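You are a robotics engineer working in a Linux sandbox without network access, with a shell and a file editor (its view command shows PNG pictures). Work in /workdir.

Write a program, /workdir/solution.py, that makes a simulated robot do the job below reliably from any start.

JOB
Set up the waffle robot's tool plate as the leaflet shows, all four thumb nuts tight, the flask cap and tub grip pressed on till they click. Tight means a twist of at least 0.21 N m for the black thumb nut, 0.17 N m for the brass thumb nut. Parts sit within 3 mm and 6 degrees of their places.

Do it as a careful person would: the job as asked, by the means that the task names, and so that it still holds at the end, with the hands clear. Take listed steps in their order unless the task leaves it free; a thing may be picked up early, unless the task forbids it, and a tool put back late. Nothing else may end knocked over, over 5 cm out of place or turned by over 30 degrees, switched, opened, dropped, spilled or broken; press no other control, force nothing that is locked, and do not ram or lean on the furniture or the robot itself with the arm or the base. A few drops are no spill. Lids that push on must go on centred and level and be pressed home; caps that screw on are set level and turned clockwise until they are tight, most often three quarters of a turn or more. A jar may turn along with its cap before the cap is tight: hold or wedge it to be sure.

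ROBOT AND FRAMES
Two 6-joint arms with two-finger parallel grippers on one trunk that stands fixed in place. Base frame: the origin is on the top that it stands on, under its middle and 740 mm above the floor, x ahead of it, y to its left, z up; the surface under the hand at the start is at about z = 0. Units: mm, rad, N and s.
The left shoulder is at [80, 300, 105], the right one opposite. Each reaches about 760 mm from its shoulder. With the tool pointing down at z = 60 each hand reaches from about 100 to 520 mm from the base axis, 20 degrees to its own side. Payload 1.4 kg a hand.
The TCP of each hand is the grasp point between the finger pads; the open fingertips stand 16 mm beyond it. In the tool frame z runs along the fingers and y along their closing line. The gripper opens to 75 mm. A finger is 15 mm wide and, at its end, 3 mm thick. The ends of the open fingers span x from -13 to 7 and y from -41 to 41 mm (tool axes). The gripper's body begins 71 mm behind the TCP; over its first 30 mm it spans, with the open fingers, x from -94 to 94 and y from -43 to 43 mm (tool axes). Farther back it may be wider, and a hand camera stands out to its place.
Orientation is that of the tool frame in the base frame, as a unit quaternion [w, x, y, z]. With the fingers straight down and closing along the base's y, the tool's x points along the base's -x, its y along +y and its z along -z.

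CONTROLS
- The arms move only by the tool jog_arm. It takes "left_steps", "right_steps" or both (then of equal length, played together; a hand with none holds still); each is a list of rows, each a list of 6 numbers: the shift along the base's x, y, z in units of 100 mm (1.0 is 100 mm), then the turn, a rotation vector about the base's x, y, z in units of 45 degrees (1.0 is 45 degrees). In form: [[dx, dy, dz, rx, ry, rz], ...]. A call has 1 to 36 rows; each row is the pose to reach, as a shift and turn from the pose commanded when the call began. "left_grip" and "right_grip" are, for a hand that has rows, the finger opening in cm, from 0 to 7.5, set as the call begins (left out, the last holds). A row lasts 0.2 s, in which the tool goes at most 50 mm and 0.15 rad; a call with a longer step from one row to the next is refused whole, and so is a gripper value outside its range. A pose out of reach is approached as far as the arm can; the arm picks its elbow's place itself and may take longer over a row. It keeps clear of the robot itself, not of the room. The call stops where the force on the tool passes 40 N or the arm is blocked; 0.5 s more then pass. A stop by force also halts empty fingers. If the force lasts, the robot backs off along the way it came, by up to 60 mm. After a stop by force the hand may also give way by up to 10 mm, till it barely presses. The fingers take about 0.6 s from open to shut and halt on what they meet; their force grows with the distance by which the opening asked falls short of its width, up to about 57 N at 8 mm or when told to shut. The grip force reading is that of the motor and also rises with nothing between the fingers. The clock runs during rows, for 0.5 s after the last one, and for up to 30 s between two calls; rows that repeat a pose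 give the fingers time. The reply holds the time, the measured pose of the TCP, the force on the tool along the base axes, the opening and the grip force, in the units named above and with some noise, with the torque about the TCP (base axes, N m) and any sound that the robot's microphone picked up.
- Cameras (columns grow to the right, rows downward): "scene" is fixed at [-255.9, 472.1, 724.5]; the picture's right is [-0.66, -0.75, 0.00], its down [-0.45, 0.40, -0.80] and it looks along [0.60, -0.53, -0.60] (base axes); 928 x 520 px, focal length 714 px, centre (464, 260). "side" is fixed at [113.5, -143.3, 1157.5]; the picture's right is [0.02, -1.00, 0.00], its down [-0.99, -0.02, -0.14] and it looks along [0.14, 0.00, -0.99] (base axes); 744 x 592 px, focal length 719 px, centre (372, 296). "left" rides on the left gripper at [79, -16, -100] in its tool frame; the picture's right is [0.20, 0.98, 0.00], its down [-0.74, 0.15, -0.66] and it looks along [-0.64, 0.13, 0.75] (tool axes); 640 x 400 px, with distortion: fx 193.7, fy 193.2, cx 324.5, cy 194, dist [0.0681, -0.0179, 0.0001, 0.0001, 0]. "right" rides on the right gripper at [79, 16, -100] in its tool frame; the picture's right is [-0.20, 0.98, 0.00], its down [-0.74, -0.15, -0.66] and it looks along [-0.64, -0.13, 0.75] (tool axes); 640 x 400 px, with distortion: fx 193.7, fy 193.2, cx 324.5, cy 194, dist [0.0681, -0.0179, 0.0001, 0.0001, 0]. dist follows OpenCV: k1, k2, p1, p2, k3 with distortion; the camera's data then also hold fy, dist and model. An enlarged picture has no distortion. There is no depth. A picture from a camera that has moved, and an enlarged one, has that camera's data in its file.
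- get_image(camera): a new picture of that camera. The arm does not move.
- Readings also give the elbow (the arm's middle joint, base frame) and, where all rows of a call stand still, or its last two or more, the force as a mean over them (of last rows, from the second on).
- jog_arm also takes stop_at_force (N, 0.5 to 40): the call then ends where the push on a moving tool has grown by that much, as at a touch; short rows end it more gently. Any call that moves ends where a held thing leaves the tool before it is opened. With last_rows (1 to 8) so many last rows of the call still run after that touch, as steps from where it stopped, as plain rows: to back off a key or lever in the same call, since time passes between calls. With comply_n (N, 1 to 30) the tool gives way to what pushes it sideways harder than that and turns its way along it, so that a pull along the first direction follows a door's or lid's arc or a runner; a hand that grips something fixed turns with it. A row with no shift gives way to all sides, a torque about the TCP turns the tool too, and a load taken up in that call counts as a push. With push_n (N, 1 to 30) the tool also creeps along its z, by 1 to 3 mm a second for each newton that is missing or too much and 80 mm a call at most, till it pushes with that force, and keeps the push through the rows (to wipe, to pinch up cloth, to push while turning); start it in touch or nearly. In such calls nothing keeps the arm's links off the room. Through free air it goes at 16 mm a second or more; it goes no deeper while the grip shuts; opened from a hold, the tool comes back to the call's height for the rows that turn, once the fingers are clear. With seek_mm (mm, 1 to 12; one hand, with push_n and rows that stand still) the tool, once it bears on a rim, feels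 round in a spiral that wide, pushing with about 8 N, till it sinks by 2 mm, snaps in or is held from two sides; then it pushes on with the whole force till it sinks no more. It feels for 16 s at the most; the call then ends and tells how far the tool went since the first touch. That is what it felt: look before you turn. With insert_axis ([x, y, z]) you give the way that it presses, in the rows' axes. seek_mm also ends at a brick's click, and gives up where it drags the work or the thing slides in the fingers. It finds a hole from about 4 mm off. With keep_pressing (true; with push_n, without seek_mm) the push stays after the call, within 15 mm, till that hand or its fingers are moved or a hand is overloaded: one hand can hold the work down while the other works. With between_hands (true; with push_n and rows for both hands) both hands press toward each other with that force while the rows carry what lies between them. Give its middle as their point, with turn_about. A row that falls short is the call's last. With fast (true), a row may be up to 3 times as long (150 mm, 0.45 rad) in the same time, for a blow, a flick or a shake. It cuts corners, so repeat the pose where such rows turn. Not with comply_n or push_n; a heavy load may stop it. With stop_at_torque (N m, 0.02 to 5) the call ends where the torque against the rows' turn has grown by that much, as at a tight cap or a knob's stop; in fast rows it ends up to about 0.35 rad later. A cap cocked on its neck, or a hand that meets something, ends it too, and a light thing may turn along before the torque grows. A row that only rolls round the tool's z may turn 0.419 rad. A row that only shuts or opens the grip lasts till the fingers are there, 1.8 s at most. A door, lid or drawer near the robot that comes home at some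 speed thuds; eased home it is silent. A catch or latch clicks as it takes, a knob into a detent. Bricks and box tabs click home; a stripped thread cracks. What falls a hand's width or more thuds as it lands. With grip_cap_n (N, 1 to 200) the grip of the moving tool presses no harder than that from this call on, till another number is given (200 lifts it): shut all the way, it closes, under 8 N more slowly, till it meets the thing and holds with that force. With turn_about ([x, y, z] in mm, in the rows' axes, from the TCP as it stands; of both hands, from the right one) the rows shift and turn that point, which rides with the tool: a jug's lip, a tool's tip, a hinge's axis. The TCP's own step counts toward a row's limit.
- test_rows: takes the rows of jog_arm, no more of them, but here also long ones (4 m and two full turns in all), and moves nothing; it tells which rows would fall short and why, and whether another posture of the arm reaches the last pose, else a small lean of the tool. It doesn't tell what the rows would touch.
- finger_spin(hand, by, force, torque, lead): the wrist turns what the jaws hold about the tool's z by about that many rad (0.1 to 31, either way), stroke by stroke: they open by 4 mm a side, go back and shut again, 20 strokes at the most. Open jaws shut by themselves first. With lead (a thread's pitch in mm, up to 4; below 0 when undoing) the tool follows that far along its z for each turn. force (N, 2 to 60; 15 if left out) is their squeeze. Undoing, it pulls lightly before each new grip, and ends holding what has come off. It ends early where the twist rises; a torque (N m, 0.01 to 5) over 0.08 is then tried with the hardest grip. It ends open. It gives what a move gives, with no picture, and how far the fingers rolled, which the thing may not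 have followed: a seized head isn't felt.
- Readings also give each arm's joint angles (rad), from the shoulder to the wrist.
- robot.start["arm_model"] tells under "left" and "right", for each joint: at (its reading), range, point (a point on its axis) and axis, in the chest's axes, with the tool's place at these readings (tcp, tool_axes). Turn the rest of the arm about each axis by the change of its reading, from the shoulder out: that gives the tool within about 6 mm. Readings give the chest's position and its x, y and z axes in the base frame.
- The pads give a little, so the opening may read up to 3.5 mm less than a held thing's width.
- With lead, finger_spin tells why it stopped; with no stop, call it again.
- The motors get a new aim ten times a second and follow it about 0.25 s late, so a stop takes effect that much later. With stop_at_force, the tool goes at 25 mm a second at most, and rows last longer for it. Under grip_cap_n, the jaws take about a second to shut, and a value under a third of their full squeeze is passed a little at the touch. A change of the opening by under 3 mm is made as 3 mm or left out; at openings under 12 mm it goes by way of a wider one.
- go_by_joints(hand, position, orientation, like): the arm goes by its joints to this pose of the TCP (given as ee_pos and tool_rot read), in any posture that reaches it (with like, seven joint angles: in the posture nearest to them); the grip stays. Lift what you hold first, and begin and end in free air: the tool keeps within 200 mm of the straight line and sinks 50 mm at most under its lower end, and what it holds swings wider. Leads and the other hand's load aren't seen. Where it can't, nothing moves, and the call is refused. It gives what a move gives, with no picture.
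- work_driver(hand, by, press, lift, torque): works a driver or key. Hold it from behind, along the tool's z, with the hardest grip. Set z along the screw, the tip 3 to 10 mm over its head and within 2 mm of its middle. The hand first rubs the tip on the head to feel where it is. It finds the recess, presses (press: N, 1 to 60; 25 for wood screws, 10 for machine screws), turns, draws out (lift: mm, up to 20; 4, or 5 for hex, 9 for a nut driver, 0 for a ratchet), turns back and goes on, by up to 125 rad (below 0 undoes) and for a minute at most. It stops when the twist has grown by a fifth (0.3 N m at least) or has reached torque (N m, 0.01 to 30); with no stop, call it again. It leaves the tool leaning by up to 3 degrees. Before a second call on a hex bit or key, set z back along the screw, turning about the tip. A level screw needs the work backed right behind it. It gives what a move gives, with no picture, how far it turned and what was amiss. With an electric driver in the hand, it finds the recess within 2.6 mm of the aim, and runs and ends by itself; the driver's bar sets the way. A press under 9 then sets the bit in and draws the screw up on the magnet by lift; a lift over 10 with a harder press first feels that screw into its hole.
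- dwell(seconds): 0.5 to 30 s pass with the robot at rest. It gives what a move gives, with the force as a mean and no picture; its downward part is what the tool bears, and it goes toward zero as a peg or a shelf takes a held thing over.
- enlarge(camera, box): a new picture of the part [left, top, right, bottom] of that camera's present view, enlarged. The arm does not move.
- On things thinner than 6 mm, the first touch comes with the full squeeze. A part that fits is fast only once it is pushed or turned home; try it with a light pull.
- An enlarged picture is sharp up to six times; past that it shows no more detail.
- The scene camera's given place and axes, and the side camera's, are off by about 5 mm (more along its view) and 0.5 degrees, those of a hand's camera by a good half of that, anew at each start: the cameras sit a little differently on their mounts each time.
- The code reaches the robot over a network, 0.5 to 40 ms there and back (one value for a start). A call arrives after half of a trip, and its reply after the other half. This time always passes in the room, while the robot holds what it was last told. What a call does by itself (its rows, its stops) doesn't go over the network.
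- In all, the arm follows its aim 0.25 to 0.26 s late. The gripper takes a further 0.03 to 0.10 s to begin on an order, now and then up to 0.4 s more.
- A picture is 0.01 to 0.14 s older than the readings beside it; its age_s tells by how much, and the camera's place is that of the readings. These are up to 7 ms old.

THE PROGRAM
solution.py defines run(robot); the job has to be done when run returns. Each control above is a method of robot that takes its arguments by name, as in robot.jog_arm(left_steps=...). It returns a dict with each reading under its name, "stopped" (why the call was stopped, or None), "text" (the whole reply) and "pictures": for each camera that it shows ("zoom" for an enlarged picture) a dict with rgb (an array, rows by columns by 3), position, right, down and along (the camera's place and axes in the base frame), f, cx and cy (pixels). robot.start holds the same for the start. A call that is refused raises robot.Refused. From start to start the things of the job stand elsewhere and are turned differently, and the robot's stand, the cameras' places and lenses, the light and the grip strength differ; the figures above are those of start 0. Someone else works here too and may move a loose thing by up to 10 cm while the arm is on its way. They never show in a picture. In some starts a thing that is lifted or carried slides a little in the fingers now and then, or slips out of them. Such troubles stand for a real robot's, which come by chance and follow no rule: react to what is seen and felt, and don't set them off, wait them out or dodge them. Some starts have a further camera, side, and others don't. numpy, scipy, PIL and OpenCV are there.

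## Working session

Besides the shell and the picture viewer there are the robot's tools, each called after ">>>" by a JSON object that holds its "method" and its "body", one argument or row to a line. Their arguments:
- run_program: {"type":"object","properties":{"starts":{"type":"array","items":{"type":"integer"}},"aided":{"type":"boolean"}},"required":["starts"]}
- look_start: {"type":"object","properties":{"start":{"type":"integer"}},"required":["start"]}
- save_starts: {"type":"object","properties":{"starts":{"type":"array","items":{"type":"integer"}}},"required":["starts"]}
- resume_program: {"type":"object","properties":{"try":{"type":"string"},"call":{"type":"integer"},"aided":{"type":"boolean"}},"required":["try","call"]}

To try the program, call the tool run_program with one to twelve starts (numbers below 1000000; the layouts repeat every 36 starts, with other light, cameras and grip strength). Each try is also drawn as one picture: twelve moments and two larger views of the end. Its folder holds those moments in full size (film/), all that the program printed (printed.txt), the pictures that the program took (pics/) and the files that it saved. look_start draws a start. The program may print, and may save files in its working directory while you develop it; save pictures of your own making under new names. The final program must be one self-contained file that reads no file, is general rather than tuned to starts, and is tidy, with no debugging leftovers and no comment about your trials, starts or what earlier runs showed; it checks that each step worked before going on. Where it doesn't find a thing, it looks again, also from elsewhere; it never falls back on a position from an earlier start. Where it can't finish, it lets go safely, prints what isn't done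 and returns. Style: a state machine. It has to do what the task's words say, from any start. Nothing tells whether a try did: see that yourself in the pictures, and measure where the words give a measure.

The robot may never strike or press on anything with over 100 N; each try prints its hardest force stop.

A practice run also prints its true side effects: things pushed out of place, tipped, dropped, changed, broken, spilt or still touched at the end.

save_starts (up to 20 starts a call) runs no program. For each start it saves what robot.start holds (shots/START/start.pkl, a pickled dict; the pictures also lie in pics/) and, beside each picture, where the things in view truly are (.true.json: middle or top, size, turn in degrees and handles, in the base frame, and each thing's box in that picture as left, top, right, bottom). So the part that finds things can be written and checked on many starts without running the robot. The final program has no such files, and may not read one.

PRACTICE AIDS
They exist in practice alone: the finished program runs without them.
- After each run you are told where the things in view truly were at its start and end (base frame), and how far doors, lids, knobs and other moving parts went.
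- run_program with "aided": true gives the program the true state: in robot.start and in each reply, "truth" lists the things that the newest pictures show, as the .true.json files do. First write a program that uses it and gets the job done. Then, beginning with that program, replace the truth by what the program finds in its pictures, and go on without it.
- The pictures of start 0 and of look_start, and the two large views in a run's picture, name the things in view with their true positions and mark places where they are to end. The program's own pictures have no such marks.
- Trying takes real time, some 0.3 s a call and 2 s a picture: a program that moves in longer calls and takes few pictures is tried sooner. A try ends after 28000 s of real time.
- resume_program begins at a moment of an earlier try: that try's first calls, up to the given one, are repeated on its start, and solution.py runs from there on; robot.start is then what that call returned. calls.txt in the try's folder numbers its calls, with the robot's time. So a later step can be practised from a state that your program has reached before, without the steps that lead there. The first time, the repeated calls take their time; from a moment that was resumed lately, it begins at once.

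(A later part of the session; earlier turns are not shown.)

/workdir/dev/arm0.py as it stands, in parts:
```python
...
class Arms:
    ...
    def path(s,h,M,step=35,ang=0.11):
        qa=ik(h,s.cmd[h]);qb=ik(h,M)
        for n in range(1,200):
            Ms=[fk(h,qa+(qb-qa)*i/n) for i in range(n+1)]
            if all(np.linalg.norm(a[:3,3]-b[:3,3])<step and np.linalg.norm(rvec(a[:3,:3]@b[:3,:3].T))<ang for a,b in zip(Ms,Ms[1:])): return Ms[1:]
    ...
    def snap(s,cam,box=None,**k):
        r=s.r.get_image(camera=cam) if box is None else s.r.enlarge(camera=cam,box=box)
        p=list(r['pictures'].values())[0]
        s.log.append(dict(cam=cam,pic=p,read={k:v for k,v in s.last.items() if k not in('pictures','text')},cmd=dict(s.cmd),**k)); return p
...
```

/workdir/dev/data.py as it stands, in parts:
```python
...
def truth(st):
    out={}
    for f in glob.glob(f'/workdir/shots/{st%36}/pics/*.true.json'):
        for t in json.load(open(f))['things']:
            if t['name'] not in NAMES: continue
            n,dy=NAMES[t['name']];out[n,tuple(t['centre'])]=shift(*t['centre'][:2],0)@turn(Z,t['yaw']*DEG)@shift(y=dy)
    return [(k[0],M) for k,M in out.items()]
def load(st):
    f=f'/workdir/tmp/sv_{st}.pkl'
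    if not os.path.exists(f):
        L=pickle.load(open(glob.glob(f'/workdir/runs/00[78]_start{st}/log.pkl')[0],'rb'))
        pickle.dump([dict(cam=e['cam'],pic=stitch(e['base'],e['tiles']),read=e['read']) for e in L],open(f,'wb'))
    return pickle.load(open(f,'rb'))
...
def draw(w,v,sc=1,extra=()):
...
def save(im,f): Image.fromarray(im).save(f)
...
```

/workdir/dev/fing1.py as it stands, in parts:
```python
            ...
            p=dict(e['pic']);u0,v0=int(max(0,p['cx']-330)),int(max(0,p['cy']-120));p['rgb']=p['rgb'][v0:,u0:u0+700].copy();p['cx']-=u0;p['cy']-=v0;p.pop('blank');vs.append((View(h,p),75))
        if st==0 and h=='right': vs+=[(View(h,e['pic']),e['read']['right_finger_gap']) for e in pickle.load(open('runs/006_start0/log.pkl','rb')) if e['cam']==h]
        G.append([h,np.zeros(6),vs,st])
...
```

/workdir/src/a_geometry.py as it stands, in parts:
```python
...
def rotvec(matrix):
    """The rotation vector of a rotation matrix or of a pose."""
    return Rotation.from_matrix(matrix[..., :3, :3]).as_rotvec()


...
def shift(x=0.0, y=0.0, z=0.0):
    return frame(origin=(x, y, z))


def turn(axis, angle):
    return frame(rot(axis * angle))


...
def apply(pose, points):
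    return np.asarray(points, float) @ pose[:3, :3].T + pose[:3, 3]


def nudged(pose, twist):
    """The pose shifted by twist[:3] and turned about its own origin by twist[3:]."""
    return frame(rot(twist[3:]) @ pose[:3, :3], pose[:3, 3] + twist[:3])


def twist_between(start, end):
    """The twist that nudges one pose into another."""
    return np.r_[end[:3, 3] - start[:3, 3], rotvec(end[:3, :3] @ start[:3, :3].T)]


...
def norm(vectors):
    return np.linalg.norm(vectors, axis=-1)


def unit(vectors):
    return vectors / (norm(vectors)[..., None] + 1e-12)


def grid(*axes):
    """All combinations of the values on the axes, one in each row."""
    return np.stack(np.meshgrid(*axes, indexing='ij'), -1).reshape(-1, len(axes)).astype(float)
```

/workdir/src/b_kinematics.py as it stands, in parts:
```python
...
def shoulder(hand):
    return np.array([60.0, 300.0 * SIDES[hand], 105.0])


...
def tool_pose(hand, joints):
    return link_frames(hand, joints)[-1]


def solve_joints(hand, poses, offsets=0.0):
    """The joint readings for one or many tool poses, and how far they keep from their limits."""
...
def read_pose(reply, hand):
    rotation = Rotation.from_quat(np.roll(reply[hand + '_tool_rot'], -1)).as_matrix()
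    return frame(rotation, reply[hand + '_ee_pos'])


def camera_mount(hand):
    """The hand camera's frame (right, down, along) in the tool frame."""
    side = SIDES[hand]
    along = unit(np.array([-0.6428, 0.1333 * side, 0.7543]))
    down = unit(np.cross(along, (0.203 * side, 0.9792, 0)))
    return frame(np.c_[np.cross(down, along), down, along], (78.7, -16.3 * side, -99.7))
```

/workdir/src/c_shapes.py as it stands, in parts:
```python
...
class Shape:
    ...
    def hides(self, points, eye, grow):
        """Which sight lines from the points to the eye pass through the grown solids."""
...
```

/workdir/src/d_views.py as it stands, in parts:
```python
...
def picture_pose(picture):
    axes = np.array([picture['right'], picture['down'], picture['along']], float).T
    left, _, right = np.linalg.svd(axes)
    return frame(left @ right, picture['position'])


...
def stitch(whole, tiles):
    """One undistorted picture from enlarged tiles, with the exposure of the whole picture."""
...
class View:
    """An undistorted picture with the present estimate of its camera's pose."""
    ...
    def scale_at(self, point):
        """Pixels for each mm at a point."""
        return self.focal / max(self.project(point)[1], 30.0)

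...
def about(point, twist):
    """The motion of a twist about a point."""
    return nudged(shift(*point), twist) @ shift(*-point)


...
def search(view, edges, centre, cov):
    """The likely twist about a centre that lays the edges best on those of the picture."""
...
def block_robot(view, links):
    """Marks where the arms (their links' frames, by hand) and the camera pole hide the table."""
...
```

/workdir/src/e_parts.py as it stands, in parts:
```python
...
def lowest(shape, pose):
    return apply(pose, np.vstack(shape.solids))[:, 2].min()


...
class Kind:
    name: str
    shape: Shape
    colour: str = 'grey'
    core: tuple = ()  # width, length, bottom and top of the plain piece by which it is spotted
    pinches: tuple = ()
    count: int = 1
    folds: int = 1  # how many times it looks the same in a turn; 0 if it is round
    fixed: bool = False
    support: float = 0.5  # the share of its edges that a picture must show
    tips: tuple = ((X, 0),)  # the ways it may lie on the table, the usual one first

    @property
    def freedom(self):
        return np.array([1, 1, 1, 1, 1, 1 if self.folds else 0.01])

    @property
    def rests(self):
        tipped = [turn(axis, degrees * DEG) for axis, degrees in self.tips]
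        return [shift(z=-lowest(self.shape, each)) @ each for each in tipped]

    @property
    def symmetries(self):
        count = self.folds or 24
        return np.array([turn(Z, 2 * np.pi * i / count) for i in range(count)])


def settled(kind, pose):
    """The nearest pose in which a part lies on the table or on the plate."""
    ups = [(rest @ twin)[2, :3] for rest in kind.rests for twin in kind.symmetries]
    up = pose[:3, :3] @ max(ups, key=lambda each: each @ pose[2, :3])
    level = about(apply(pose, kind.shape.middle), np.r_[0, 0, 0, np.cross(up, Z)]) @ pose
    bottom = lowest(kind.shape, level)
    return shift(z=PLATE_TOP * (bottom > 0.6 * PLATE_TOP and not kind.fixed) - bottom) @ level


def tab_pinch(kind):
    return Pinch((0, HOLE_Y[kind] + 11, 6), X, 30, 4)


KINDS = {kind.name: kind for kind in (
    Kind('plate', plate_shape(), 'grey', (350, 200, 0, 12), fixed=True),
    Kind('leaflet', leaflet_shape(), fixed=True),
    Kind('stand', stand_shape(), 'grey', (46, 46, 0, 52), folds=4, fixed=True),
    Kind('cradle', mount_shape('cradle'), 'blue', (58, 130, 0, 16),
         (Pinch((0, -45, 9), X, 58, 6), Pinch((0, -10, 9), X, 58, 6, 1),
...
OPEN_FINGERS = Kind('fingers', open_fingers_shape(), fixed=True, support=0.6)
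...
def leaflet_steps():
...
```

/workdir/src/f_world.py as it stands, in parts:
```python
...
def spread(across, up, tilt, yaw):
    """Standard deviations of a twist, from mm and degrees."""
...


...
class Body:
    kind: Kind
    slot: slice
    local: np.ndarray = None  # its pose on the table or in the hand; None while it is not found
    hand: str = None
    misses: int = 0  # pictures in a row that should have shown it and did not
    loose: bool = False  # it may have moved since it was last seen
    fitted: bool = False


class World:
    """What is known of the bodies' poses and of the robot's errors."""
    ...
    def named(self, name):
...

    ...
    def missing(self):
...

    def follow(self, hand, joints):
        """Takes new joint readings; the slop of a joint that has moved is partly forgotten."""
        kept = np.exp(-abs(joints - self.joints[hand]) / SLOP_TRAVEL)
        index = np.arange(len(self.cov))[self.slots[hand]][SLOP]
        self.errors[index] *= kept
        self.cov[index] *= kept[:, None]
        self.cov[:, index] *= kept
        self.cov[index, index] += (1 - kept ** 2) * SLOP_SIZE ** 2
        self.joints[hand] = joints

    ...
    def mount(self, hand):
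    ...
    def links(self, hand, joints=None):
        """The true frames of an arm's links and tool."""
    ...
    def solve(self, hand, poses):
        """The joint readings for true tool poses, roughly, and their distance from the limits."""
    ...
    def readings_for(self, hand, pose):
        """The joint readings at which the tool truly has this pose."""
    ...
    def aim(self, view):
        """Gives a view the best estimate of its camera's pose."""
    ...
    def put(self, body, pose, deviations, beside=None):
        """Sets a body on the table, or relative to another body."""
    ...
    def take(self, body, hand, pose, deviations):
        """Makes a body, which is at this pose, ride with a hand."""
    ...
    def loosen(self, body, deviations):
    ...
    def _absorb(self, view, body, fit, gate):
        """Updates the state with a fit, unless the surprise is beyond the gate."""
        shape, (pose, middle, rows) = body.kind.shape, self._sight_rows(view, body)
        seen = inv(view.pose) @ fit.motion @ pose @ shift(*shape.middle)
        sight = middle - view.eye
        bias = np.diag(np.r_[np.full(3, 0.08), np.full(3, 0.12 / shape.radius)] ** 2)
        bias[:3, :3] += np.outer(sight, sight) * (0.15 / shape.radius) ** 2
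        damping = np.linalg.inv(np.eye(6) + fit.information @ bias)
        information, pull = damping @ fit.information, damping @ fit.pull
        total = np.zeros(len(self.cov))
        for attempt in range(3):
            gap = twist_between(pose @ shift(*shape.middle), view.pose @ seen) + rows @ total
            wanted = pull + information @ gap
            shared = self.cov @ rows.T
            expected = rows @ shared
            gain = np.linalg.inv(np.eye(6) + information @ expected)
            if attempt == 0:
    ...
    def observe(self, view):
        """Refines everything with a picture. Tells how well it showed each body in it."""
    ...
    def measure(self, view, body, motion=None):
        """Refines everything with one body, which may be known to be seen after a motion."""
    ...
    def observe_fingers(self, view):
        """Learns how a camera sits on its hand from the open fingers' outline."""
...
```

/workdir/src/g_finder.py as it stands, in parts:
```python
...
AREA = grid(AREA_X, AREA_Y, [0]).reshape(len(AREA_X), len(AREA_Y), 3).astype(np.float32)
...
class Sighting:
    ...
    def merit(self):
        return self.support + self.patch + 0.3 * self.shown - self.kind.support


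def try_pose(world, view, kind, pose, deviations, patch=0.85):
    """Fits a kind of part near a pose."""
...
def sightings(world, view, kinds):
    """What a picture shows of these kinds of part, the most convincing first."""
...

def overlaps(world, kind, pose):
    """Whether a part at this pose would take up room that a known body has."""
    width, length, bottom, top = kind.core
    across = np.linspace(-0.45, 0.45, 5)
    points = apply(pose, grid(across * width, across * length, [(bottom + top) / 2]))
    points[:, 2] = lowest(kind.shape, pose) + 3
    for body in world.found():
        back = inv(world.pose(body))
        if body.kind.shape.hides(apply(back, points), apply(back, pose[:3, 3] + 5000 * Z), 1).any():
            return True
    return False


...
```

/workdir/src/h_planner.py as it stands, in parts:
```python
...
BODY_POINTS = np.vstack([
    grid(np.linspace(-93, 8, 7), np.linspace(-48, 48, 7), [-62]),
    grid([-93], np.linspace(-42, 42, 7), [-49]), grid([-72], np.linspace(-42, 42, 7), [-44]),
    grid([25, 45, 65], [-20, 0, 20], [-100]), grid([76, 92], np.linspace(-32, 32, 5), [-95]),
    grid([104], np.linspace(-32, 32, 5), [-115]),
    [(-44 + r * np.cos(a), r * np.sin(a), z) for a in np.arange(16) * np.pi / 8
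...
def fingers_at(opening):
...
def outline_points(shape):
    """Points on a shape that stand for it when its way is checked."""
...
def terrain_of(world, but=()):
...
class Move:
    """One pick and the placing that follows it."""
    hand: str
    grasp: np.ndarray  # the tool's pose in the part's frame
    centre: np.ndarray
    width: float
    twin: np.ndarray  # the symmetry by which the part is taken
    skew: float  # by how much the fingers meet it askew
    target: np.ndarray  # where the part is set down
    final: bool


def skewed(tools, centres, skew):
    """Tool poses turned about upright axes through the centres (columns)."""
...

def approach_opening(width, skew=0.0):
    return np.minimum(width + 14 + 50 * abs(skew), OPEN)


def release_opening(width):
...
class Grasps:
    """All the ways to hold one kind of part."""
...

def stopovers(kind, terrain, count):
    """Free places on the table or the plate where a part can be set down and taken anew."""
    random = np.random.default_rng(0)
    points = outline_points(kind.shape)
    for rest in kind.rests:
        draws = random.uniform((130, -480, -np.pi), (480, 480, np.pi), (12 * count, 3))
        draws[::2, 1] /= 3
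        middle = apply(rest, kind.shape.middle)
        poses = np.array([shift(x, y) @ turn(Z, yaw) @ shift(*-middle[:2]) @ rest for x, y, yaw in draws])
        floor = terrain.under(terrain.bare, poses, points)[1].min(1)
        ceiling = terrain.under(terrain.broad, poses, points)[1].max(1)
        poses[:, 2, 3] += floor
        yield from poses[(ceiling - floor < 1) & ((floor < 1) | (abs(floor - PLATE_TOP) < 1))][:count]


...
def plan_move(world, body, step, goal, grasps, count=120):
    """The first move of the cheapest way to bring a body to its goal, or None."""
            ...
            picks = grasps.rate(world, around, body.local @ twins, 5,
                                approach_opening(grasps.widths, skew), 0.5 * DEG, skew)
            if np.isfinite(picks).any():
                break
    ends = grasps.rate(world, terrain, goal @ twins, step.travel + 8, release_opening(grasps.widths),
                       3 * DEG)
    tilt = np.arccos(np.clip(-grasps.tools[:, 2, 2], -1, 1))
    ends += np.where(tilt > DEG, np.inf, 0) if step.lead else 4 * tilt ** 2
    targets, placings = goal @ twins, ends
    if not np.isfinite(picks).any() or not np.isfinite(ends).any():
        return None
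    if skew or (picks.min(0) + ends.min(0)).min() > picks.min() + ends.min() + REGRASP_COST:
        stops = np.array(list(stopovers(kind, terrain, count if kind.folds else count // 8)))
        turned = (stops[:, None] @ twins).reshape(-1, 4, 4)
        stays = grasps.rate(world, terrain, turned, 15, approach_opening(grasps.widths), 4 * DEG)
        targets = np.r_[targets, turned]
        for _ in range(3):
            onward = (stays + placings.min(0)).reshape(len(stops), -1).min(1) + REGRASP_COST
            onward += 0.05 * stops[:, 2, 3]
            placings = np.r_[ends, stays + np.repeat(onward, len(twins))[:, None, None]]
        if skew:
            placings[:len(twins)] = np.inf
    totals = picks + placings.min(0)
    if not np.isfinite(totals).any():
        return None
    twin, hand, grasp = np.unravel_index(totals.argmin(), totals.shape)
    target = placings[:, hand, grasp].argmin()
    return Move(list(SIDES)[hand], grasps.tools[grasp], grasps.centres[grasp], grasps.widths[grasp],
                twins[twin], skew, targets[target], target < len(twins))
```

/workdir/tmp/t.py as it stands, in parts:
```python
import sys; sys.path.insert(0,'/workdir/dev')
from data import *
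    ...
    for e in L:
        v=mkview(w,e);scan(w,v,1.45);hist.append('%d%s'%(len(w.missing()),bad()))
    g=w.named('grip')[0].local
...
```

```bash
cd /workdir; python3 - <<'E'
p='/workdir/src/e_parts.py';s=open(p).read()
a=s.index("def settled");b=s.index("def tab_pinch")
s=s[:a]+s[b:]
s=s.replace("""        return np.array([turn(Z, 2 * np.pi * i / count) for i in range(count)])
""",'''        return np.array([turn(Z, 2 * np.pi * i / count) for i in range(count)])

    def mismatch(self, pose, other):
        """How far apart two poses of such a part are: their middles, and their turn."""
        turns = norm(rotvec(pose[:3, :3].T @ (other @ self.symmetries)[:, :3, :3]))
        if not self.folds:
            turns = np.arccos(np.clip(pose[:3, 2] @ other[:3, 2], -1, 1))
        return norm(apply(pose, self.shape.middle) - apply(other, self.shape.middle)), turns.min()
''')
open(p,'w').write(s)
p='/workdir/src/f_world.py';s=open(p).read()
s=s.replace("""    fitted: bool = False
""","""    merit: float = 0.0  # how convincing its best sighting was
    sure: bool = False  # a second picture has borne it out
    fitted: bool = False
""")
s=s.replace("""        bias = np.diag(np.r_[np.full(3, 0.08), np.full(3, 0.12 / shape.radius)] ** 2)
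        bias[:3, :3] += np.outer(sight, sight) * (0.15 / shape.radius) ** 2
""","""        bias = np.diag(np.r_[np.full(3, 0.08), np.full(3, 0.12 / shape.radius)] ** 2)
        bias[:3, :3] += np.outer(sight, sight) * (0.15 / shape.radius) ** 2
        bias *= 1 + 3 / view.scale_at(middle) ** 2
""")
s=s.replace("""    def follow(self""",'''    def floor(self, point):
        """The height of the plate or the table at a point."""
        plate = self.named('plate')[0].local
        return PLATE_TOP * (plate is not None and (abs(apply(inv(plate), point)[:2]) < (175, 100)).all())

    def settled(self, kind, pose):
        """The nearest pose in which a part lies on the table or on the plate."""
        ups = [(rest @ twin)[2, :3] for rest in kind.rests for twin in kind.symmetries]
        up = pose[:3, :3] @ max(ups, key=lambda each: each @ pose[2, :3])
        middle = apply(pose, kind.shape.middle)
        level = about(middle, np.r_[0, 0, 0, np.cross(up, Z)]) @ pose
        return shift(z=self.floor(middle) - lowest(kind.shape, level)) @ level

    def follow(self''')
open(p,'w').write(s)
p='/workdir/src/g_finder.py';s=open(p).read()
a=s.index("def overlaps")
s=s[:a]+'''def overlapping(world, kind, pose):
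    """The known bodies whose room a part at this pose would take up."""
    width, length, bottom, top = kind.core
    across = np.linspace(-0.45, 0.45, 5)
    points = apply(pose, grid(across * width, across * length, [(bottom + top) / 2]))
    points[:, 2] = lowest(kind.shape, pose) + 3
    backs = {body: inv(world.pose(body)) for body in world.found()}
    return [body for body, back in backs.items() if body.kind.shape.hides(
        apply(back, points), apply(back, pose[:3, 3] + 5000 * Z), 1).any()]


def enter(world, view, sighting):
    """Adds a sighted part to the world if the filter can square it with the picture."""
    kind, pose = sighting.kind, view.pose @ sighting.seen
    body = next(body for body in world.missing() if body.kind is kind)
    height = 0.1 if kind.core else 4
    world.put(body, world.settled(kind, pose), spread(30, height, height / 2, 5))
    body.merit, body.sure = sighting.merit, False
    if world.measure(view, body, pose @ inv(body.local)) < kind.support:
        body.local = None
    return body


def find_plate_and_leaflet(world, view):
    (plate,), (leaflet,) = world.named('plate'), world.named('leaflet')
    if plate.local is None:
        for sighting in sightings(world, view, [plate.kind]):
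            if plate.local is None and sighting.support > 0.8 and sighting.shown > 0.35:
                enter(world, view, sighting).sure = True
    if plate.local is not None and leaflet.local is None:
        sighting = try_pose(world, view, leaflet.kind, plate.local @ shift(-25, 262), spread(30, 1, 0.2, 4))
        if sighting and sighting.support > 0.85 and sighting.shown > 0.28:
            enter(world, view, sighting).sure = True


def scan(world, view, bar):
    """Refines the known bodies with a picture, adds new ones and replaces mistaken ones."""
    world.observe(view)
    for body in world.found():
        if body.misses >= 2 and not body.hand and not body.fitted:
            body.local = None
    judged = []
    for _ in range(3):
        count = len(world.missing())
        find_plate_and_leaflet(world, view)
        doubtful = {body: body.local for body in world.found() if not body.sure and body not in judged}
        for body in doubtful:
            body.local = None
        kinds = {body.kind: None for body in world.missing() if body.kind.name not in ('plate', 'leaflet')}
        found = sightings(world, view, kinds)
        for body, pose in doubtful.items():
            body.local = pose
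        for sighting in found:
            if sighting.merit > bar and sighting.shown > 0.7:
                judged += judge(world, view, sighting, judged)
        if len(world.missing()) >= count:
            break


def judge(world, view, sighting, judged):
    """Lets a sighting bear out a body, replace doubtful ones or add one. Tells which it is now."""
    kind = sighting.kind
    pose = world.settled(kind, view.pose @ sighting.seen)
    rivals = overlapping(world, kind, pose)
    for body in rivals:
        if body.kind is kind and body not in judged and kind.mismatch(pose, body.local)[1] < 15 * DEG:
            body.merit, body.sure = max(body.merit, sighting.merit), body.sure or sighting.shown > 0.9
            return [body]
    if any(body.sure or body in judged or body.merit > sighting.merit + 0.1 for body in rivals):
        return []
    others = [body for body in world.named(kind.name) if body.local is not None and body not in rivals]
    if len(others) == kind.count:
        weakest = min(others, key=lambda body: body.merit + 9 * (body.sure or body in judged))
        if weakest.sure or weakest in judged or weakest.merit > sighting.merit:
            return []
        rivals.append(weakest)
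    for body in rivals:
        body.local = None
    body = enter(world, view, sighting)
    return [body] if body.local is not None else []
'''
s=s.replace("""        return self.support + self.patch + 0.3 * self.shown - self.kind.support""","""        return self.support + self.patch + 0.3 * self.shown + 2 * (0.25 - self.kind.support)""")
open(p,'w').write(s)
E
sed -i 's/scan(w,v,1.45)/scan(w,v,1.4)/' tmp/t.py
export OMP_NUM_THREADS=1; python3 tmp/t.py 0 0 1 2 3 4 5 6 7 8 9 10 11 12 13 > tmp/pa.txt 2>&1 & python3 tmp/t.py 1 0 1 2 3 4 5 6 7 8 9 10 11 12 13 > tmp/pb.txt 2>&1; wait; cat tmp/pa.txt tmp/pb.txt; python3 -c "
import sys; sys.path.insert(0,'dev')
from data import *
print([(n,M[:2,3]) for n,M in truth(6)])"
```

```text
0 28 12(1.0) 1(0.5) 1(0.5) 1(0.5) 1(0.5) 1(0.5) 1(0.5) 1(0.5) 0(0.5) 0(0.5) missing [] grip [ 462. -346.   11.]
1 24 6(1.1) 0(0.7) 0(0.6) 0(0.5) 0(0.5) 0(0.5) 0(0.5) 0(0.5) 0(0.5) 0(0.5) missing [] grip [678. -68.  11.]
2 28 6(1.1) 0(0.9) 0(0.8) 0(0.8) 0(0.8) 0(0.8) 0(0.8) 0(0.8) 0(0.8) 0(0.8) missing [] grip [ 434. -349.   11.]
3 28 11(2.1)!cradle0 0(0.7) 0(0.6) 0(0.6) 0(0.6) 0(0.6) 0(0.5) 0(0.5) 0(0.5) 0(0.4) missing [] grip [ 502. -323.   11.]
4 18 7(0.5) 1(0.6) 1(0.6) 1(0.7) 1(0.7) 1(0.7) 1(0.6) 1(0.6) 0(0.6) 0(0.6) missing [] grip [ 537. -334.   11.]
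5 23 5(0.8) 1(0.6) 1(0.6) 1(0.6) 1(0.6) 1(0.6) 0(0.6) 0(0.6) 0(0.6) 0(0.6) missing [] grip [436. -63.  11.]
6 16 2(0.6) 1(0.7) 1(0.8) 1(0.8) 1(0.8) 1(0.8) 1(0.8) 1(0.8) 1(0.8) 1(0.8) missing ['brush'] grip [ 615. -207.   11.]
7 23 5(0.4) 0(0.5) 0(0.5) 0(0.5) 0(0.5) 0(0.5) 0(0.8) 0(0.7) 0(0.7) 0(0.5) missing [] grip [447. 361.  11.]
8 21 6(1.6) 0(0.8) 0(0.6) 0(0.6) 0(0.6) 0(0.6) 0(0.5) 0(0.5) 0(0.5) 0(0.5) missing [] grip [ 504. -475.   11.]
9 25 16(0.8) 2(0.5) 1(0.5) 1(0.5) 1(0.5) 1(0.4) 1(0.4) 1(0.4) 0(0.4) 0(0.4) missing [] grip [ 466. -153.   11.]
10 21 15(0.3) 3(0.5) 2(0.5) 2(0.5) 2(0.5) 2(0.5) 2(0.5) 2(0.5) 0(0.6) 0(0.6) missing [] grip [ 556. -442.   11.]
11 26 12(0.3)!cradle0 0(0.5) 0(0.5) 0(0.5) 0(0.5) 0(0.5) 0(0.5) 0(0.5) 0(0.5) 0(0.5) missing [] grip [ 532. -387.   11.]
12 18 4(0.7) 0(0.7) 0(0.6) 0(0.7) 0(0.7) 0(0.6) 0(0.6) 0(0.6) 0(0.6) 0(0.6) missing [] grip [ 442. -277.   11.]
13 26 6(0.8)!holder0 0(0.9) 0(0.8) 0(0.7) 0(0.6) 0(0.7) 0(1.4) 0(0.8) 0(0.8) 0(0.8) missing [] grip [464. 286.  11.]
0 40 12(1.0) 7(1.0) 5(1.1) 5(1.1) 4(0.9) 3(0.6) 2(0.5) 1(0.5) 1(0.5) missing ['flask'] grip [ 462. -347.   11.]
1 33 6(1.1) 3(0.8) 2(0.5) 2(0.5) 2(0.5) 1(0.4) 0(0.5) 0(0.6) 0(0.5) missing [] grip [677. -67.  11.]
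2 45 6(1.1) 4(1.3) 3(1.5) 3(1.5) 3(1.7) 3(1.7) 1(1.4) 1(1.3) 1(1.1) missing ['brass'] grip [ 434. -349.   11.]
3 31 11(2.1)!cradle0 3(3.1)!cradle0!skewer6 3(1.7)!cradle1 3(1.6)!cradle1 2(1.6)!cradle1 1(0.9)!cradle0 0(0.5) 0(0.5) 0(0.5) missing [] grip [ 502. -321.   11.]
4 19 7(0.5) 3(0.5) 3(0.6) 3(0.6) 3(0.5) 3(0.5) 3(0.5) 0(0.6) 0(0.7) missing [] grip [ 537. -335.   11.]
5 25 5(0.8) 3(0.6) 1(0.7) 1(0.7) 1(0.7) 0(0.6) 0(0.6) 0(0.6) 0(0.6) missing [] grip [437. -61.  11.]
6 18 2(0.6) 2(0.6) 2(0.7) 1(0.7) 1(0.8) 1(0.8) 1(0.8) 1(0.8) 1(0.8) missing ['brush'] grip [ 614. -208.   11.]
7 21 5(0.4) 2(0.4) 2(0.4) 1(0.4) 1(0.4) 0(0.5) 0(0.5) 0(0.5) 0(0.5) missing [] grip [449. 362.  11.]
8 30 6(1.6) 4(1.2) 4(1.1) 4(1.1) 4(1.1) 2(1.1) 0(0.7) 0(0.7) 0(0.6) missing [] grip [ 503. -474.   11.]
9 35 16(0.8) 8(3.6) 7(2.8) 7(2.4) 6(2.2) 5(0.9) 3(0.5) 1(0.5) 1(0.5) missing ['flask'] grip [ 466. -154.   11.]
10 28 15(0.3) 7(0.6) 7(0.6) 7(0.6) 5(0.6) 5(0.5) 3(0.6) 1(0.7) 1(0.6) missing ['flask'] grip [ 557. -440.   11.]
11 28 12(0.3)!cradle0 3(0.8)!cradle0 3(0.4)!cradle0 3(0.4)!cradle0 3(0.6)!cradle0 2(0.5)!cradle0 2(0.4) 0(0.4) 0(0.4) missing [] grip [ 536. -388.   11.]
12 25 4(0.7) 1(0.6) 0(0.6) 0(0.7) 0(0.6) 0(0.6) 0(0.6) 0(0.6) 0(0.6) missing [] grip [ 443. -277.   11.]
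13 29 6(0.8)!holder0 3(0.7)!holder0 2(0.6) 2(0.5) 2(0.6) 1(0.6) 1(0.6) 1(0.6) 1(0.6) missing ['tub'] grip [464. 284.  11.]
[('dock', array([168.05, 460.33])), ('holder', array([401.16, 290.7 ])), ('cradle', array([ 215.5 , -171.48])), ('body', array([246., 315.])), ('skewer', array([473.17,  62.83])), ('skewer', array([355.01, 397.77])), ('clamp', array([525., 453.])), ('flask', array([ 305., -401.])), ('tub', array([ 284., -260.])), ('pull', array([ 363., -168.])), ('brush', array([ 425., -137.])), ('nut', array([251., 518.])), ('nut', array([181.,  69.])), ('nut', array([524., 241.])), ('brass', array([ 477., -205.])), ('cap', array([492., 189.]))]
```

```bash
cd /workdir; python3 - <<'E'
p='/workdir/src/g_finder.py';s=open(p).read()
s=s.replace("""    across = np.linspace(-0.45, 0.45, 5)
""","""    across = np.linspace(-0.4, 0.4, 5)
""").replace("""apply(back, pose[:3, 3] + 5000 * Z), 1).any()]""","""apply(back, pose[:3, 3] + 5000 * Z), 0).mean() > 0.18]""")
open(p,'w').write(s)
p='/workdir/src/h_planner.py';s=open(p).read()
s=s.replace("""def stopovers(kind, terrain, count):""","""def stopovers(world, kind, terrain, count):""")
s=s.replace("""        middle = apply(rest, kind.shape.middle)
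""","""        draws = draws[abs(draws[:, 1] - world.named('plate')[0].local[1, 3]) < 520]
        middle = apply(rest, kind.shape.middle)
""")
s=s.replace("stopovers(kind, terrain, count if","stopovers(world, kind, terrain, count if")
s+='''

def raised(world, hand, tools, heights):
    """Tool poses lifted by each of the heights and leant outward as far as the arm needs it.

    Gives the poses, their joint readings and whether they are in reach, as [pose, height].
    """
    outward = unit((tools[:, :3, 3] - shoulder(hand)) * (1, 1, 0))
    leans = np.cross(outward, Z)[:, None] * (np.arange(0, 70, 2) * DEG)[:, None]
    turns = Rotation.from_rotvec(leans.reshape(-1, 3)).as_matrix().reshape(len(tools), 1, -1, 3, 3)
    poses = np.tile(tools[:, None, None], (1, len(heights), turns.shape[2], 1, 1))
    poses[..., :3, :3] = turns @ poses[..., :3, :3]
    poses[..., 2, 3] += np.array(heights)[:, None]
    joints, spare = world.solve(hand, poses)
    good = spare >= np.clip(world.solve(hand, tools)[1], 0, 1.5 * DEG)[:, None, None] - 1e-6
    first = (*np.indices(good.shape[:2]), np.where(good.any(2), good.argmax(2), spare.argmax(2)))
    return poses[first], joints[first], good.any(2)


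def plan_way(world, hand, goal, opening):
    """Joint readings that take the hand and its load over everything to the goal readings."""
    start = world.joints[hand]
    line = np.linspace(start, goal, int(max(abs(goal - start) * (30, 30, 25, 20, 20, 11))) + 2)
    tools = np.array([world.tool(hand, joints) for joints in line])
    loads = [apply(body.local, outline_points(body.kind.shape)) for body in world.found() if body.hand == hand]
    points = np.vstack([BODY_POINTS, fingers_at(opening)[::3], *loads])
    poses, joints, in_reach = raised(world, hand, tools, np.arange(0, 330, 10))
    joints += (line - world.solve(hand, tools)[0])[:, None]
    terrain = terrain_of(world)
    unseen = max([np.vstack(body.kind.shape.solids)[:, 2].max() for body in world.missing()], default=0)
    blocked = terrain.gap(np.maximum(terrain.broad, min(unseen, 140)), poses, points) < 14
    levels = np.arange(blocked.shape[1])
    needs = np.minimum((blocked * (levels + 1)).max(1), (in_reach * levels).max(1))
    index = np.arange(len(line))
    chosen = (needs - np.maximum(abs(index[:, None] - index) - 1, 0)).max(1)
    chosen = np.minimum(chosen, (in_reach * levels).max(1))
    return np.r_[joints[0, :chosen[0]], joints[index, chosen], joints[-1, :chosen[-1]][::-1]]
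'''
open(p,'w').write(s)
E
cat > src/i_rig.py <<'E'
from h_planner import *

# --------------------------------------------------------------------------------------- rig

ROW_UNITS = np.repeat([100.0, np.pi / 4], 3)
PARK = (-60, -8, -18, -8, 0, 0)


class Slipped(Exception):
    """The load has left the fingers."""


class Blocked(Exception):
    """A move through what should be free air was stopped."""


def posture(hand, degrees):
    """Joint readings from those of the right arm, in degrees."""
    return np.array(degrees) * DEG * (1 if hand == 'right' else np.array([-1, 1, 1, 1, -1, -1]))


def distorted(picture, rays):
    """The pixels of a camera at which rays (x / z and y / z) arrive."""
    k1, k2 = picture.get('dist', (0, 0))[:2]
    square = np.minimum((rays ** 2).sum(-1, keepdims=True), 3.5)
    return rays * (1 + k1 * square + k2 * square ** 2) * picture['f'] + (picture['cx'], picture['cy'])


class Rig:
    """The robot's arms and cameras, kept in step with the world."""

    def __init__(self, robot):
        self.robot, self.reply, self.lenses = robot, robot.start, robot.start['pictures']
        self.fixed_cameras = [camera for camera in self.lenses if camera not in SIDES]
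        self.command = {hand: read_pose(robot.start, hand) for hand in SIDES}
        self.lag = {hand: np.zeros(6) for hand in SIDES}  # from the reading to the command
        self.camera_shifts = {hand: [] for hand in SIDES}
        self.world = World(self.fixed_cameras,
                           {hand: solve_joints(hand, self.command[hand])[0] for hand in SIDES})
        self.fingers_seen, self.parked, self.clicks = set(), set(), 0

    def gap(self, hand):
        return self.reply[hand + '_finger_gap']

    def reading(self, hand):
        return tool_pose(hand, self.world.joints[hand])

    def load(self, hand):
        return next((body for body in self.world.found() if body.hand == hand), None)

    def note(self, reply):
        """Takes in the readings and sounds of a reply."""
        self.reply = reply
        self.clicks += 'click' in reply['text']
        for hand in SIDES:
            self.world.follow(hand, solve_joints(hand, read_pose(reply, hand))[0])

    def resume(self, hand):
        """Starts commanding anew from where the hand has got to."""
        self.command[hand] = nudged(self.reading(hand), self.lag[hand])

    def play(self, hand, poses, touching=False, **options):
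        """Plays rows that lead the tool's reading through poses. Tells whether all were played."""
        self.parked.discard(hand)
        for first in range(0, len(poses), 36):
            commands = [nudged(pose, self.lag[hand]) for pose in poses[first:first + 36]]
            options[hand + '_steps'] = [(twist_between(self.command[hand], each) / ROW_UNITS).tolist()
                                        for each in commands]
            self.note(self.robot.jog_arm(**options))
            self.command[hand] = commands[-1]
            if self.reply['stopped']:
                self.resume(hand)
            elif not touching:
                self.lag[hand] = twist_between(self.reading(hand), commands[-1])
            load = self.load(hand)
            if load and self.gap(hand) < load.width - 6:
                raise Slipped
            if self.reply['stopped']:
                if not touching:
                    raise Blocked
                return False
        return True

    def follow(self, hand, way, stride, **options):
        """Goes through a list of joint readings in rows of at most so many mm."""
        poses, last = [self.reading(hand)], self.world.joints[hand]
        for joints in way:
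            twist = twist_between(poses[-1], tool_pose(hand, joints))
            count = int(max(norm(twist[:3]) / stride, norm(twist[3:]) / min(0.11, stride / 120))) + 1
            poses += [tool_pose(hand, each) for each in np.linspace(last, joints, count + 1)[1:]]
            last = joints
        return self.play(hand, poses[1:] + poses[-1:], **options)

    def glide(self, hand, pose, stride=6, **options):
        """Takes the tool a short way to a true pose."""
        return self.follow(hand, [self.world.readings_for(hand, pose)], stride, **options)

    def settle(self, hand, pose, within=0.3):
        """Glides to a true pose and works off what the joints' friction leaves."""
        for _ in range(4):
            self.glide(hand, pose)
            error = twist_between(self.world.tool(hand), pose)
            if norm(error[:2]) < within and abs(error[2]) < 3 * within and norm(error[3:]) < 1.5 * within * DEG:
                break

    def swing(self, hand, joints):
        """Takes an arm over everything to new joint readings, with the other arm out of the way."""
        for other in SIDES:
            if other != hand:
                self.park(other)
        self.follow(hand, plan_way(self.world, hand, joints, self.gap(hand)), 26)

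    def travel(self, hand, pose, above):
        self.swing(hand, raised(self.world, hand, pose[None], [above])[1][0, 0])

    def park(self, hand):
        if hand not in self.parked:
            self.follow(hand, plan_way(self.world, hand, posture(hand, PARK), self.gap(hand)), 30)
            self.parked.add(hand)

    def open(self, hand, opening, **options):
        options[hand + '_grip'] = opening / 10
        self.play(hand, [nudged(self.command[hand], -self.lag[hand])] * 2, touching=True, **options)

    def shut(self, hand, force):
        self.open(hand, 0.0, grip_cap_n=force)

    def look(self, camera, points, focal=0.0):
        """A view of some points: one enlarged picture, or several for at least this focal length."""
        lens, world = self.lenses[camera], self.world
        size = np.array(lens['rgb'].shape[1::-1])
        pose = world.tool(camera) @ world.mount(camera) if camera in SIDES else picture_pose(lens)
        local = apply(inv(pose), points)
        rays = local[local[:, 2] > 25, :2] / local[local[:, 2] > 25, 2:]
        rays = rays[(abs(distorted(lens, rays) - size / 2) < size / 2).all(1)]
        if not len(rays):
            return None
        low, high = rays.min(0), rays.max(0)
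        span = size / (focal or min(6 * lens['f'], *(size / (high - low + 1e-3))))
        counts = np.ceil((high - low) / span * 1.03 if focal else np.ones(2)).astype(int)
        whole = self.robot.get_image(camera=camera)['pictures'][camera] if counts.max() > 1 else None
        tiles = []
        for place in grid(*[np.linspace(0, 1, count) if count > 1 else [0.5] for count in counts]):
            start = low + (high - low - span) * place
            if ((rays >= start) & (rays <= start + span)).all(1).any():
                pixels = np.clip(distorted(lens, start + span * grid((0, 1), (0, 1))), 0, size)
                box = [*pixels.min(0).tolist(), *pixels.max(0).tolist()]
                tiles.append(self.robot.enlarge(camera=camera, box=box)['pictures']['zoom'])
        return self._view(camera, stitch(whole, tiles) if whole else tiles[0])

    def _view(self, camera, picture):
        view, world = View(camera, picture), self.world
        if camera in SIDES:
            tool, shifts = view.given @ inv(camera_mount(camera)), self.camera_shifts[camera]
            shifts.append(read_pose(self.reply, camera)[:3, 3] - tool[:3, 3])
            view.joints = solve_joints(camera, shift(*np.median(shifts, 0)) @ tool)[0]
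            world.follow(camera, view.joints)
            if camera not in self.fingers_seen and self.gap(camera) > OPEN - 1 and world.observe_fingers(view):
                self.fingers_seen.add(camera)
            back, half = inv(world.mount(camera)), self.gap(camera) / 2
            view.screens = [(PALM, back), *[(FINGERS[side], back @ shift(y=side * half)) for side in FINGERS]]
        world.aim(view)
        block_robot(view, {hand: world.links(hand) for hand in SIDES})
        return view
E
cat > src/j_job.py <<'E'
from i_rig import *

# --------------------------------------------------------------------------------------- job

# Postures (of the right arm, in degrees) from which the hand's camera looks down on the table.
LOOKOUTS = ((25, 0, -10, -6, 20, -90), (15, 10, -20, -6, -20, 90), (-30, 0, -10, -6, -20, 90),
            (5, -14, 0, -6, 0, 0))
MORE_LOOKOUTS = ((55, 10, -20, -6, 0, 0), (-20, 15, -25, -6, 0, 0), (-65, 0, -10, -6, 0, 0),
                 (50, 0, -10, -6, -20, 90), (-60, 0, -10, -6, 20, -90), (20, 20, -30, -6, 0, 0))
TABLE_POINTS = AREA[20:-10:10, 35:-35:10].reshape(-1, 3) + 10 * Z


def corners_of(shape, pose, margin):
    points = apply(pose, np.vstack(shape.solids))
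    return (points[:, None] + margin * np.r_[np.eye(3), -np.eye(3)]).reshape(-1, 3)


class Job:
    """The state machine. Each state is a method that returns the next one."""

    def __init__(self, robot):
        self.rig = Rig(robot)
        self.world = self.rig.world
        self.steps = list(leaflet_steps())
        self.grasps = {kind: Grasps(kind) for kind in KINDS.values() if kind.pinches}
        self.body = self.move = None
        self.tries = 0

    def run(self):
        state = self.survey
        while state:
            try:
                state = state()
            except Slipped:
                state = self.lose_load
            except Blocked:
                state = self.give_up

    # -- what the states share

    @property
    def step(self):
        return self.steps[0]

    @property
    def hand(self):
        return self.move.hand

    @property
    def base(self):
        return self.world.named(self.step.base)[0]

    def goal(self):
        return self.base.local @ shift(*self.step.seat)

    def target(self):
        """Where the present move is to leave the part."""
        return self.goal() @ self.move.target if self.move.final else self.move.target

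    def grasp_pose(self):
        pose, move = self.body.local, self.move
        return skewed(pose @ move.grasp, pose @ move.centre[:, None], move.skew)

    def placing_pose(self, height):
        """The tool's pose with the part so high over its target."""
        return shift(z=height) @ self.target() @ inv(self.body.local)

    def look_round(self, camera, bar):
        if camera in SIDES:
            eye = (self.world.tool(camera) @ self.world.mount(camera))[:3, 3]
            points, focal = TABLE_POINTS[norm((TABLE_POINTS - eye)[:, :2]) < 480], 500
            local = apply(inv(self.world.tool(camera) @ self.world.mount(camera)), points)
            points = points[local[:, 1] < 0.4 * local[:, 2]]
        else:
            points, focal = TABLE_POINTS, 1.25 * norm(self.rig.lenses[camera]['position'] - 330 * X)
        view = self.rig.look(camera, points, focal)
        if view:
            scan(self.world, view, bar)

    def inspect(self, *more):
        """Takes a close picture of the part. Tells whether it is there."""
        shape = self.body.kind.shape
        points = [corners_of(shape, pose, 14) for pose in (self.world.pose(self.body), *more)]
        view = self.rig.look(self.hand, np.vstack(points))
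        return bool(view) and self.world.observe(view).get(self.body, 0) >= self.body.kind.support

    # -- the states

    def survey(self):
        rig, world = self.rig, self.world
        for hand in SIDES:
            rig.park(hand)
        for camera in rig.fixed_cameras:
            self.look_round(camera, 1.4)
        for lookouts, bar in ((LOOKOUTS, 1.4), (MORE_LOOKOUTS, 1.3)):
            for hand in SIDES:
                for count, lookout in enumerate(lookouts):
                    if world.missing() or lookouts is LOOKOUTS and count < 3:
                        rig.swing(hand, posture(hand, lookout))
                        self.look_round(hand, bar)
        return self.choose

    def choose(self):
        if not self.steps:
            return self.finish
        self.tries += 1
        if self.tries > 8:
            return self.give_up
        bodies = [body for body in self.world.named(self.step.part) if body.local is not None and not body.fitted]
        if not bodies:
            return self.give_up
        for self.body in sorted(bodies, key=lambda body: (body is not self.body, norm((body.local - self.goal())[:2, 3]))):
            self.move = plan_move(self.world, self.body, self.step, self.goal(), self.grasps[self.body.kind])
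            if self.move:
                self.body.local = self.body.local @ self.move.twin
                return self.approach
        return self.give_up

    def approach(self):
        rig, hand, body = self.rig, self.hand, self.body
        top = apply(body.local, np.vstack(body.kind.shape.solids))[:, 2].max()
        above = np.clip(top + 25 - self.grasp_pose()[2, 3], 30, 60)
        rig.travel(hand, self.grasp_pose(), above)
        rig.open(hand, approach_opening(self.move.width, self.move.skew))
        self.world.loosen(body, spread(0.3, 0, 0, 0.5) * body.kind.freedom)
        if not self.inspect():
            return self.give_up
        rig.glide(hand, shift(z=10) @ self.grasp_pose())
        if not self.inspect():
            return self.give_up
        return self.grasp

    def grasp(self):
        rig, hand, body, move = self.rig, self.hand, self.body, self.move
        rig.settle(hand, shift(z=4) @ self.grasp_pose(), 0.6)
        rig.glide(hand, self.grasp_pose(), touching=True)
        rig.shut(hand, body.kind.squeeze)
        if not move.width - 4.5 < rig.gap(hand) < move.width + 2 + 30 * abs(move.skew):
            return self.give_up
        tool = self.world.tool(hand)
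        pose, centre = body.local, (body.local @ move.centre)[:3]
        closing = (pose @ move.grasp)[:3, 1]
        squeezed = np.r_[tool[:3, 1] * ((tool[:3, 3] - centre) @ tool[:3, 1]), np.cross(closing, tool[:3, 1])]
        doubt = np.r_[0.4, 0.3, 0.3, np.array([0.6, 1, 0.6]) * DEG + abs(move.skew) / 2]
        self.world.take(body, hand, about(centre, squeezed) @ pose, doubt)
        body.width = move.width
        rig.glide(hand, shift(z=8) @ tool)
        self.inspect()
        return self.carry

    def carry(self):
        rig, hand = self.rig, self.hand
        travel = self.step.travel if self.move.final else 0
        rig.travel(hand, self.placing_pose(travel + 5), 8)
        self.world.loosen(self.body, spread(0.15, 0.15, 0.3, 0.3))
        if not self.inspect(self.target()):
            return self.give_up
        return self.insert if self.move.final else self.set_down

    def set_down(self):
        self.rig.glide(self.hand, self.placing_pose(4))
        self.rig.glide(self.hand, self.placing_pose(-0.5), 2, touching=True)
        return self.release

    def insert(self):
        rig, hand, step = self.rig, self.hand, self.step
        for _ in range(3):
            rig.settle(hand, self.placing_pose(step.travel + 2.5))
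            self.inspect(self.target())
            error = twist_between(self.world.pose(self.body), self.target())
            if norm(error[:2]) < 0.4 and norm(error[3:]) < 0.7 * DEG:
                break
        end = step.travel - 4 if step.lead else -1.5
        for height in np.r_[np.arange(step.travel - 3, end + 2, -7), end]:
            rig.glide(hand, self.placing_pose(height), 2, touching=True)
            if self.height() > height + 3 and height > end:
                break
        if step.lead:
            return self.tighten
        if step.clicks:
            return self.press
        if self.height() > 2:
            self.inspect(self.target())
            return self.give_up
        return self.release

    def height(self):
        return (self.world.pose(self.body) - self.target())[2, 3]

    def press(self):
        rig, hand = self.rig, self.hand
        clicks = rig.clicks
        for _ in range(6):
            rig.play(hand, [shift(z=-z) @ nudged(rig.command[hand], -rig.lag[hand]) for z in (1, 2, 3)], touching=True)
            if rig.clicks > clicks:
                rig.glide(hand, self.placing_pose(self.height()), 3, touching=True)
                return self.release
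        return self.give_up

    def tighten(self):
        rig, hand, step = self.rig, self.hand, self.step
        self.world.put(self.body, self.goal(), spread(0.2, 0.5, 0.3, 0), self.base)
        for _ in range(4):
            rig.note(rig.robot.finger_spin(hand=hand, by=31, force=20, torque=step.twist + 0.06, lead=step.lead))
            rig.resume(hand)
            if rig.reply['stopped']:
                break
        return self.withdraw

    def release(self):
        pose = self.world.pose(self.body)
        if self.move.final:
            self.world.put(self.body, self.target(), spread(0.5, 0.7, 0.5, 1), self.base)
        else:
            self.world.put(self.body, self.world.settled(self.body.kind, pose), spread(1.5, 0.1, 0.1, 2))
        self.rig.open(self.hand, release_opening(self.move.width))
        return self.withdraw

    def withdraw(self):
        rig, hand, body = self.rig, self.hand, self.body
        rig.resume(hand)
        tool = self.world.tool(hand)
        rig.follow(hand, raised(self.world, hand, tool[None], [6, 14, 22, 30])[1][0], 6)
        if not self.inspect():
            return self.give_up
        if self.move.final:
            body.fitted = True
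            body.local = body.local @ inv(self.move.target)
            self.steps.pop(0)
            self.tries = 0
        return self.choose

    def lose_load(self):
        return self.give_up

    def give_up(self):
        print('Not done:', ', '.join(step.label for step in self.steps))

    def finish(self):
        for hand in SIDES:
            self.rig.park(hand)


def run(robot):
    Job(robot).run()
E
python3 - <<'E'
p='/workdir/src/h_planner.py';s=open(p).read()
s=s.replace("""                twins[twin], skew, targets[target], target < len(twins))""","""                twins[twin], skew, targets[target], target < len(twins))""")
s=s.replace("    targets, placings = goal @ twins, ends","    targets, placings = twins, ends")
s=s.replace("  # where the part is set down","  # where the part is set down; for a final move, the symmetry at its goal")
open(p,'w').write(s)
p='/workdir/src/e_parts.py';s=open(p).read()
s=s.replace("    tips: tuple","    squeeze: float = 200.0  # the most that the fingers may press on it (N)\n    tips: tuple")
open(p,'w').write(s)
p='/workdir/src/f_world.py';s=open(p).read()
s=s.replace("    hand: str = None\n","    hand: str = None\n    width: float = 0.0  # of the place where it is held\n")
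open(p,'w').write(s)
E
cat > dev/hooks.py <<'E'
"""Development wrapper: logs calls, states and annotated views; supports resuming."""
import sys,os,time,pickle,json,traceback,copy,re
os.environ.setdefault('OMP_NUM_THREADS','1')
sys.path[:0]=['/workdir/src','/workdir/dev']
import j_job
from j_job import *
from data import draw
from PIL import Image
CFG=json.load(open('/workdir/dev/cfg.json'))
T0=time.time();LOG=None;N=[0];V=[0]
def log(*a):
    LOG.write('[%d|%ds] '%(N[0],time.time()-T0)+' '.join(str(x) for x in a)+'\n');LOG.flush()
def f(v,d=1): return '['+' '.join('%.*f'%(d,x) for x in v)+']'
def tw(t): return f(t[:3])+f(t[3:]/DEG)
STD=re.compile(r'^(t|(left|right)_[a-z_ ]+|chest [a-z]+|(left|right) joints allow.*):')
class Proxy:
    def __init__(s,r): s.r=r;s.start=r.start;s.Refused=r.Refused
    def __getattr__(s,n):
        if n.startswith('__'): raise AttributeError(n)
        def call(**k):
            N[0]+=1
            r=getattr(s.r,n)(**k)
            if n not in('enlarge','get_image'):
                h=k.get('hand') or ('left' if 'left_steps' in k else 'right')
                extra=' | '.join(l for l in r['text'].split('\n') if l and not STD.match(l))
                o={a:(round(b,2) if isinstance(b,float) else b) for a,b in k.items() if not a.endswith('steps') and a!='hand'}
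                rows=k.get(h+'_steps')
                if h+'_ee_pos' in r: log('   ',n[:6],h[0],len(rows) if rows else '',f(np.array(rows[-1][:3])*100) if rows else '',o or '','->',f(r[h+'_ee_pos']),'F',f(r[h+'_force'],0),'M',f(r[h+'_moment'],2),'gap',r[h+'_finger_gap'],r[h+'_gripper_force'],r['stopped'] or '',extra)
                else: log('   ',n,r['text'][:400])
                if r.get('truth'): TRUTH[:]=r['truth']
            return r
        return call
TRUTH=[]
_obs=World.observe
def observe(w,v):
    S=_obs(w,v);V[0]+=1
    log('  view',V[0],v.camera,' '.join('%s %.2f'%(b.kind.name,s) for b,s in S.items()))
    if CFG.get('pics',1):
        im=draw(w,v,1);Image.fromarray(im).save('v%03d.jpg'%V[0],quality=85)
    if CFG.get('keep'): pickle.dump((v.camera,v.rgb,v.given,v.focal,v.centre,v.pose,v.screens and [m for _,m in v.screens],[(b.kind.name,w.pose(b),b.hand) for b in w.found()]),open('v%03d.pkl'%V[0],'wb'))
    J=JOB[0]
    if J.body is not None and J.move is not None and J.body.hand and J.steps: log('      held err',tw(twist_between(J.target(),w.pose(J.body))),'slide',tw(twist_between(inv(J.move.grasp),J.body.local)))
    return S
World.observe=observe
JOB=[None]
class P(pickle.Pickler):
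    def persistent_id(s,o):
        if isinstance(o,Kind): return ('kind',o.name)
        if isinstance(o,Proxy): return ('robot',)
        if isinstance(o,Grasps): return ('grasps',o.kind.name)
class U(pickle.Unpickler):
    def persistent_load(s,p):
        if p[0]=='robot': return s.robot
        k=KINDS.get(p[1],OPEN_FINGERS)
        return k if p[0]=='kind' else Grasps(k)
def wrap(name):
    fn=getattr(Job,name)
    def state(J,*a):
        if not a:
            with open('s%04d_%s.pkl'%(N[0],name),'wb') as o: P(o).dump((J,V[0])) if name in CFG.get('save',['choose','insert','tighten','press']) else None
            if not os.path.getsize(o.name): os.remove(o.name)
        m=J.move;info=''
        if name=='approach':
            T=J.grasp_pose();info='%s %s w%d tilt %d skew %d at %s -> %s'%(J.body.kind.name,m.hand,m.width,np.degrees(np.arcsin(-T[2,0])),m.skew/DEG,f(J.body.local[:3,3],0),'final' if m.final else f(m.target[:3,3],0))
        if name=='choose' and J.steps:
            info='%s try %d missing %s'%(J.step.label,J.tries,[b.kind.name for b in J.world.missing()])
            if J.step.label==CFG.get('stop'): log('STOP');return None
        if name in('release','withdraw','tighten','press') and J.body.hand: info=tw(twist_between(J.target(),J.world.pose(J.body)))
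        log(name.upper(),info)
        try: r=fn(J,*a)
        except (Slipped,Blocked) as e: log('!!',type(e).__name__);raise
        if name=='withdraw' and J.body.local is not None and J.body.fitted: log('      final err',tw(twist_between(J.last_goal,J.body.local)))
        return r
    def outer(J,*a):
        if name=='withdraw': J.last_goal=J.goal()
        return state(J,*a)
    outer.__name__=name
    setattr(Job,name,outer)
src=open('/workdir/src/j_job.py').read()
STATES=re.findall(r'def (\w+)\(self\)',src[src.index('# -- the states'):])
for n in STATES:
    if n not in CFG.get('nolog',['height']): wrap(n)
def run(robot):
    global LOG,T0
    LOG=open('log.txt','w');T0=time.time();N[0]=V[0]=0;R=Proxy(robot)
    try:
        if CFG.get('resume') and robot.start.get('t',0)>0:
            u=U(open('/workdir/runs/'+CFG['resume'],'rb'));u.robot=R;J,V[0]=u.load();JOB[0]=J
            m=re.search(r's(\d+)_(\w+)\.pkl',CFG['resume']);N[0]=int(m[1]);first=getattr(J,CFG.get('state') or m[2])
            if CFG.get('fresh_steps',1): J.steps=[s for s in leaflet_steps() if s.label in [x.label for x in J.steps]]
            if CFG.get('script'): exec(open(CFG['script']).read(),dict(globals(),J=J,R=R));return
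            J.survey=first;J.run()
        else:
            J=JOB[0]=Job(R)
            if CFG.get('skip'): J.steps=[s for s in J.steps if not any(k in s.label for k in CFG['skip'])]
            J.run()
    except Exception: log(traceback.format_exc());print(traceback.format_exc()[-900:])
    print('real',round(time.time()-T0),'s calls',N[0])
E
echo '{"keep":1}' > dev/cfg.json
cat > solution.py <<'E'
import sys
sys.path.insert(0,'/workdir/dev')
from hooks import run
E
python3 -c "import solution"
```

```text
(no output)
```

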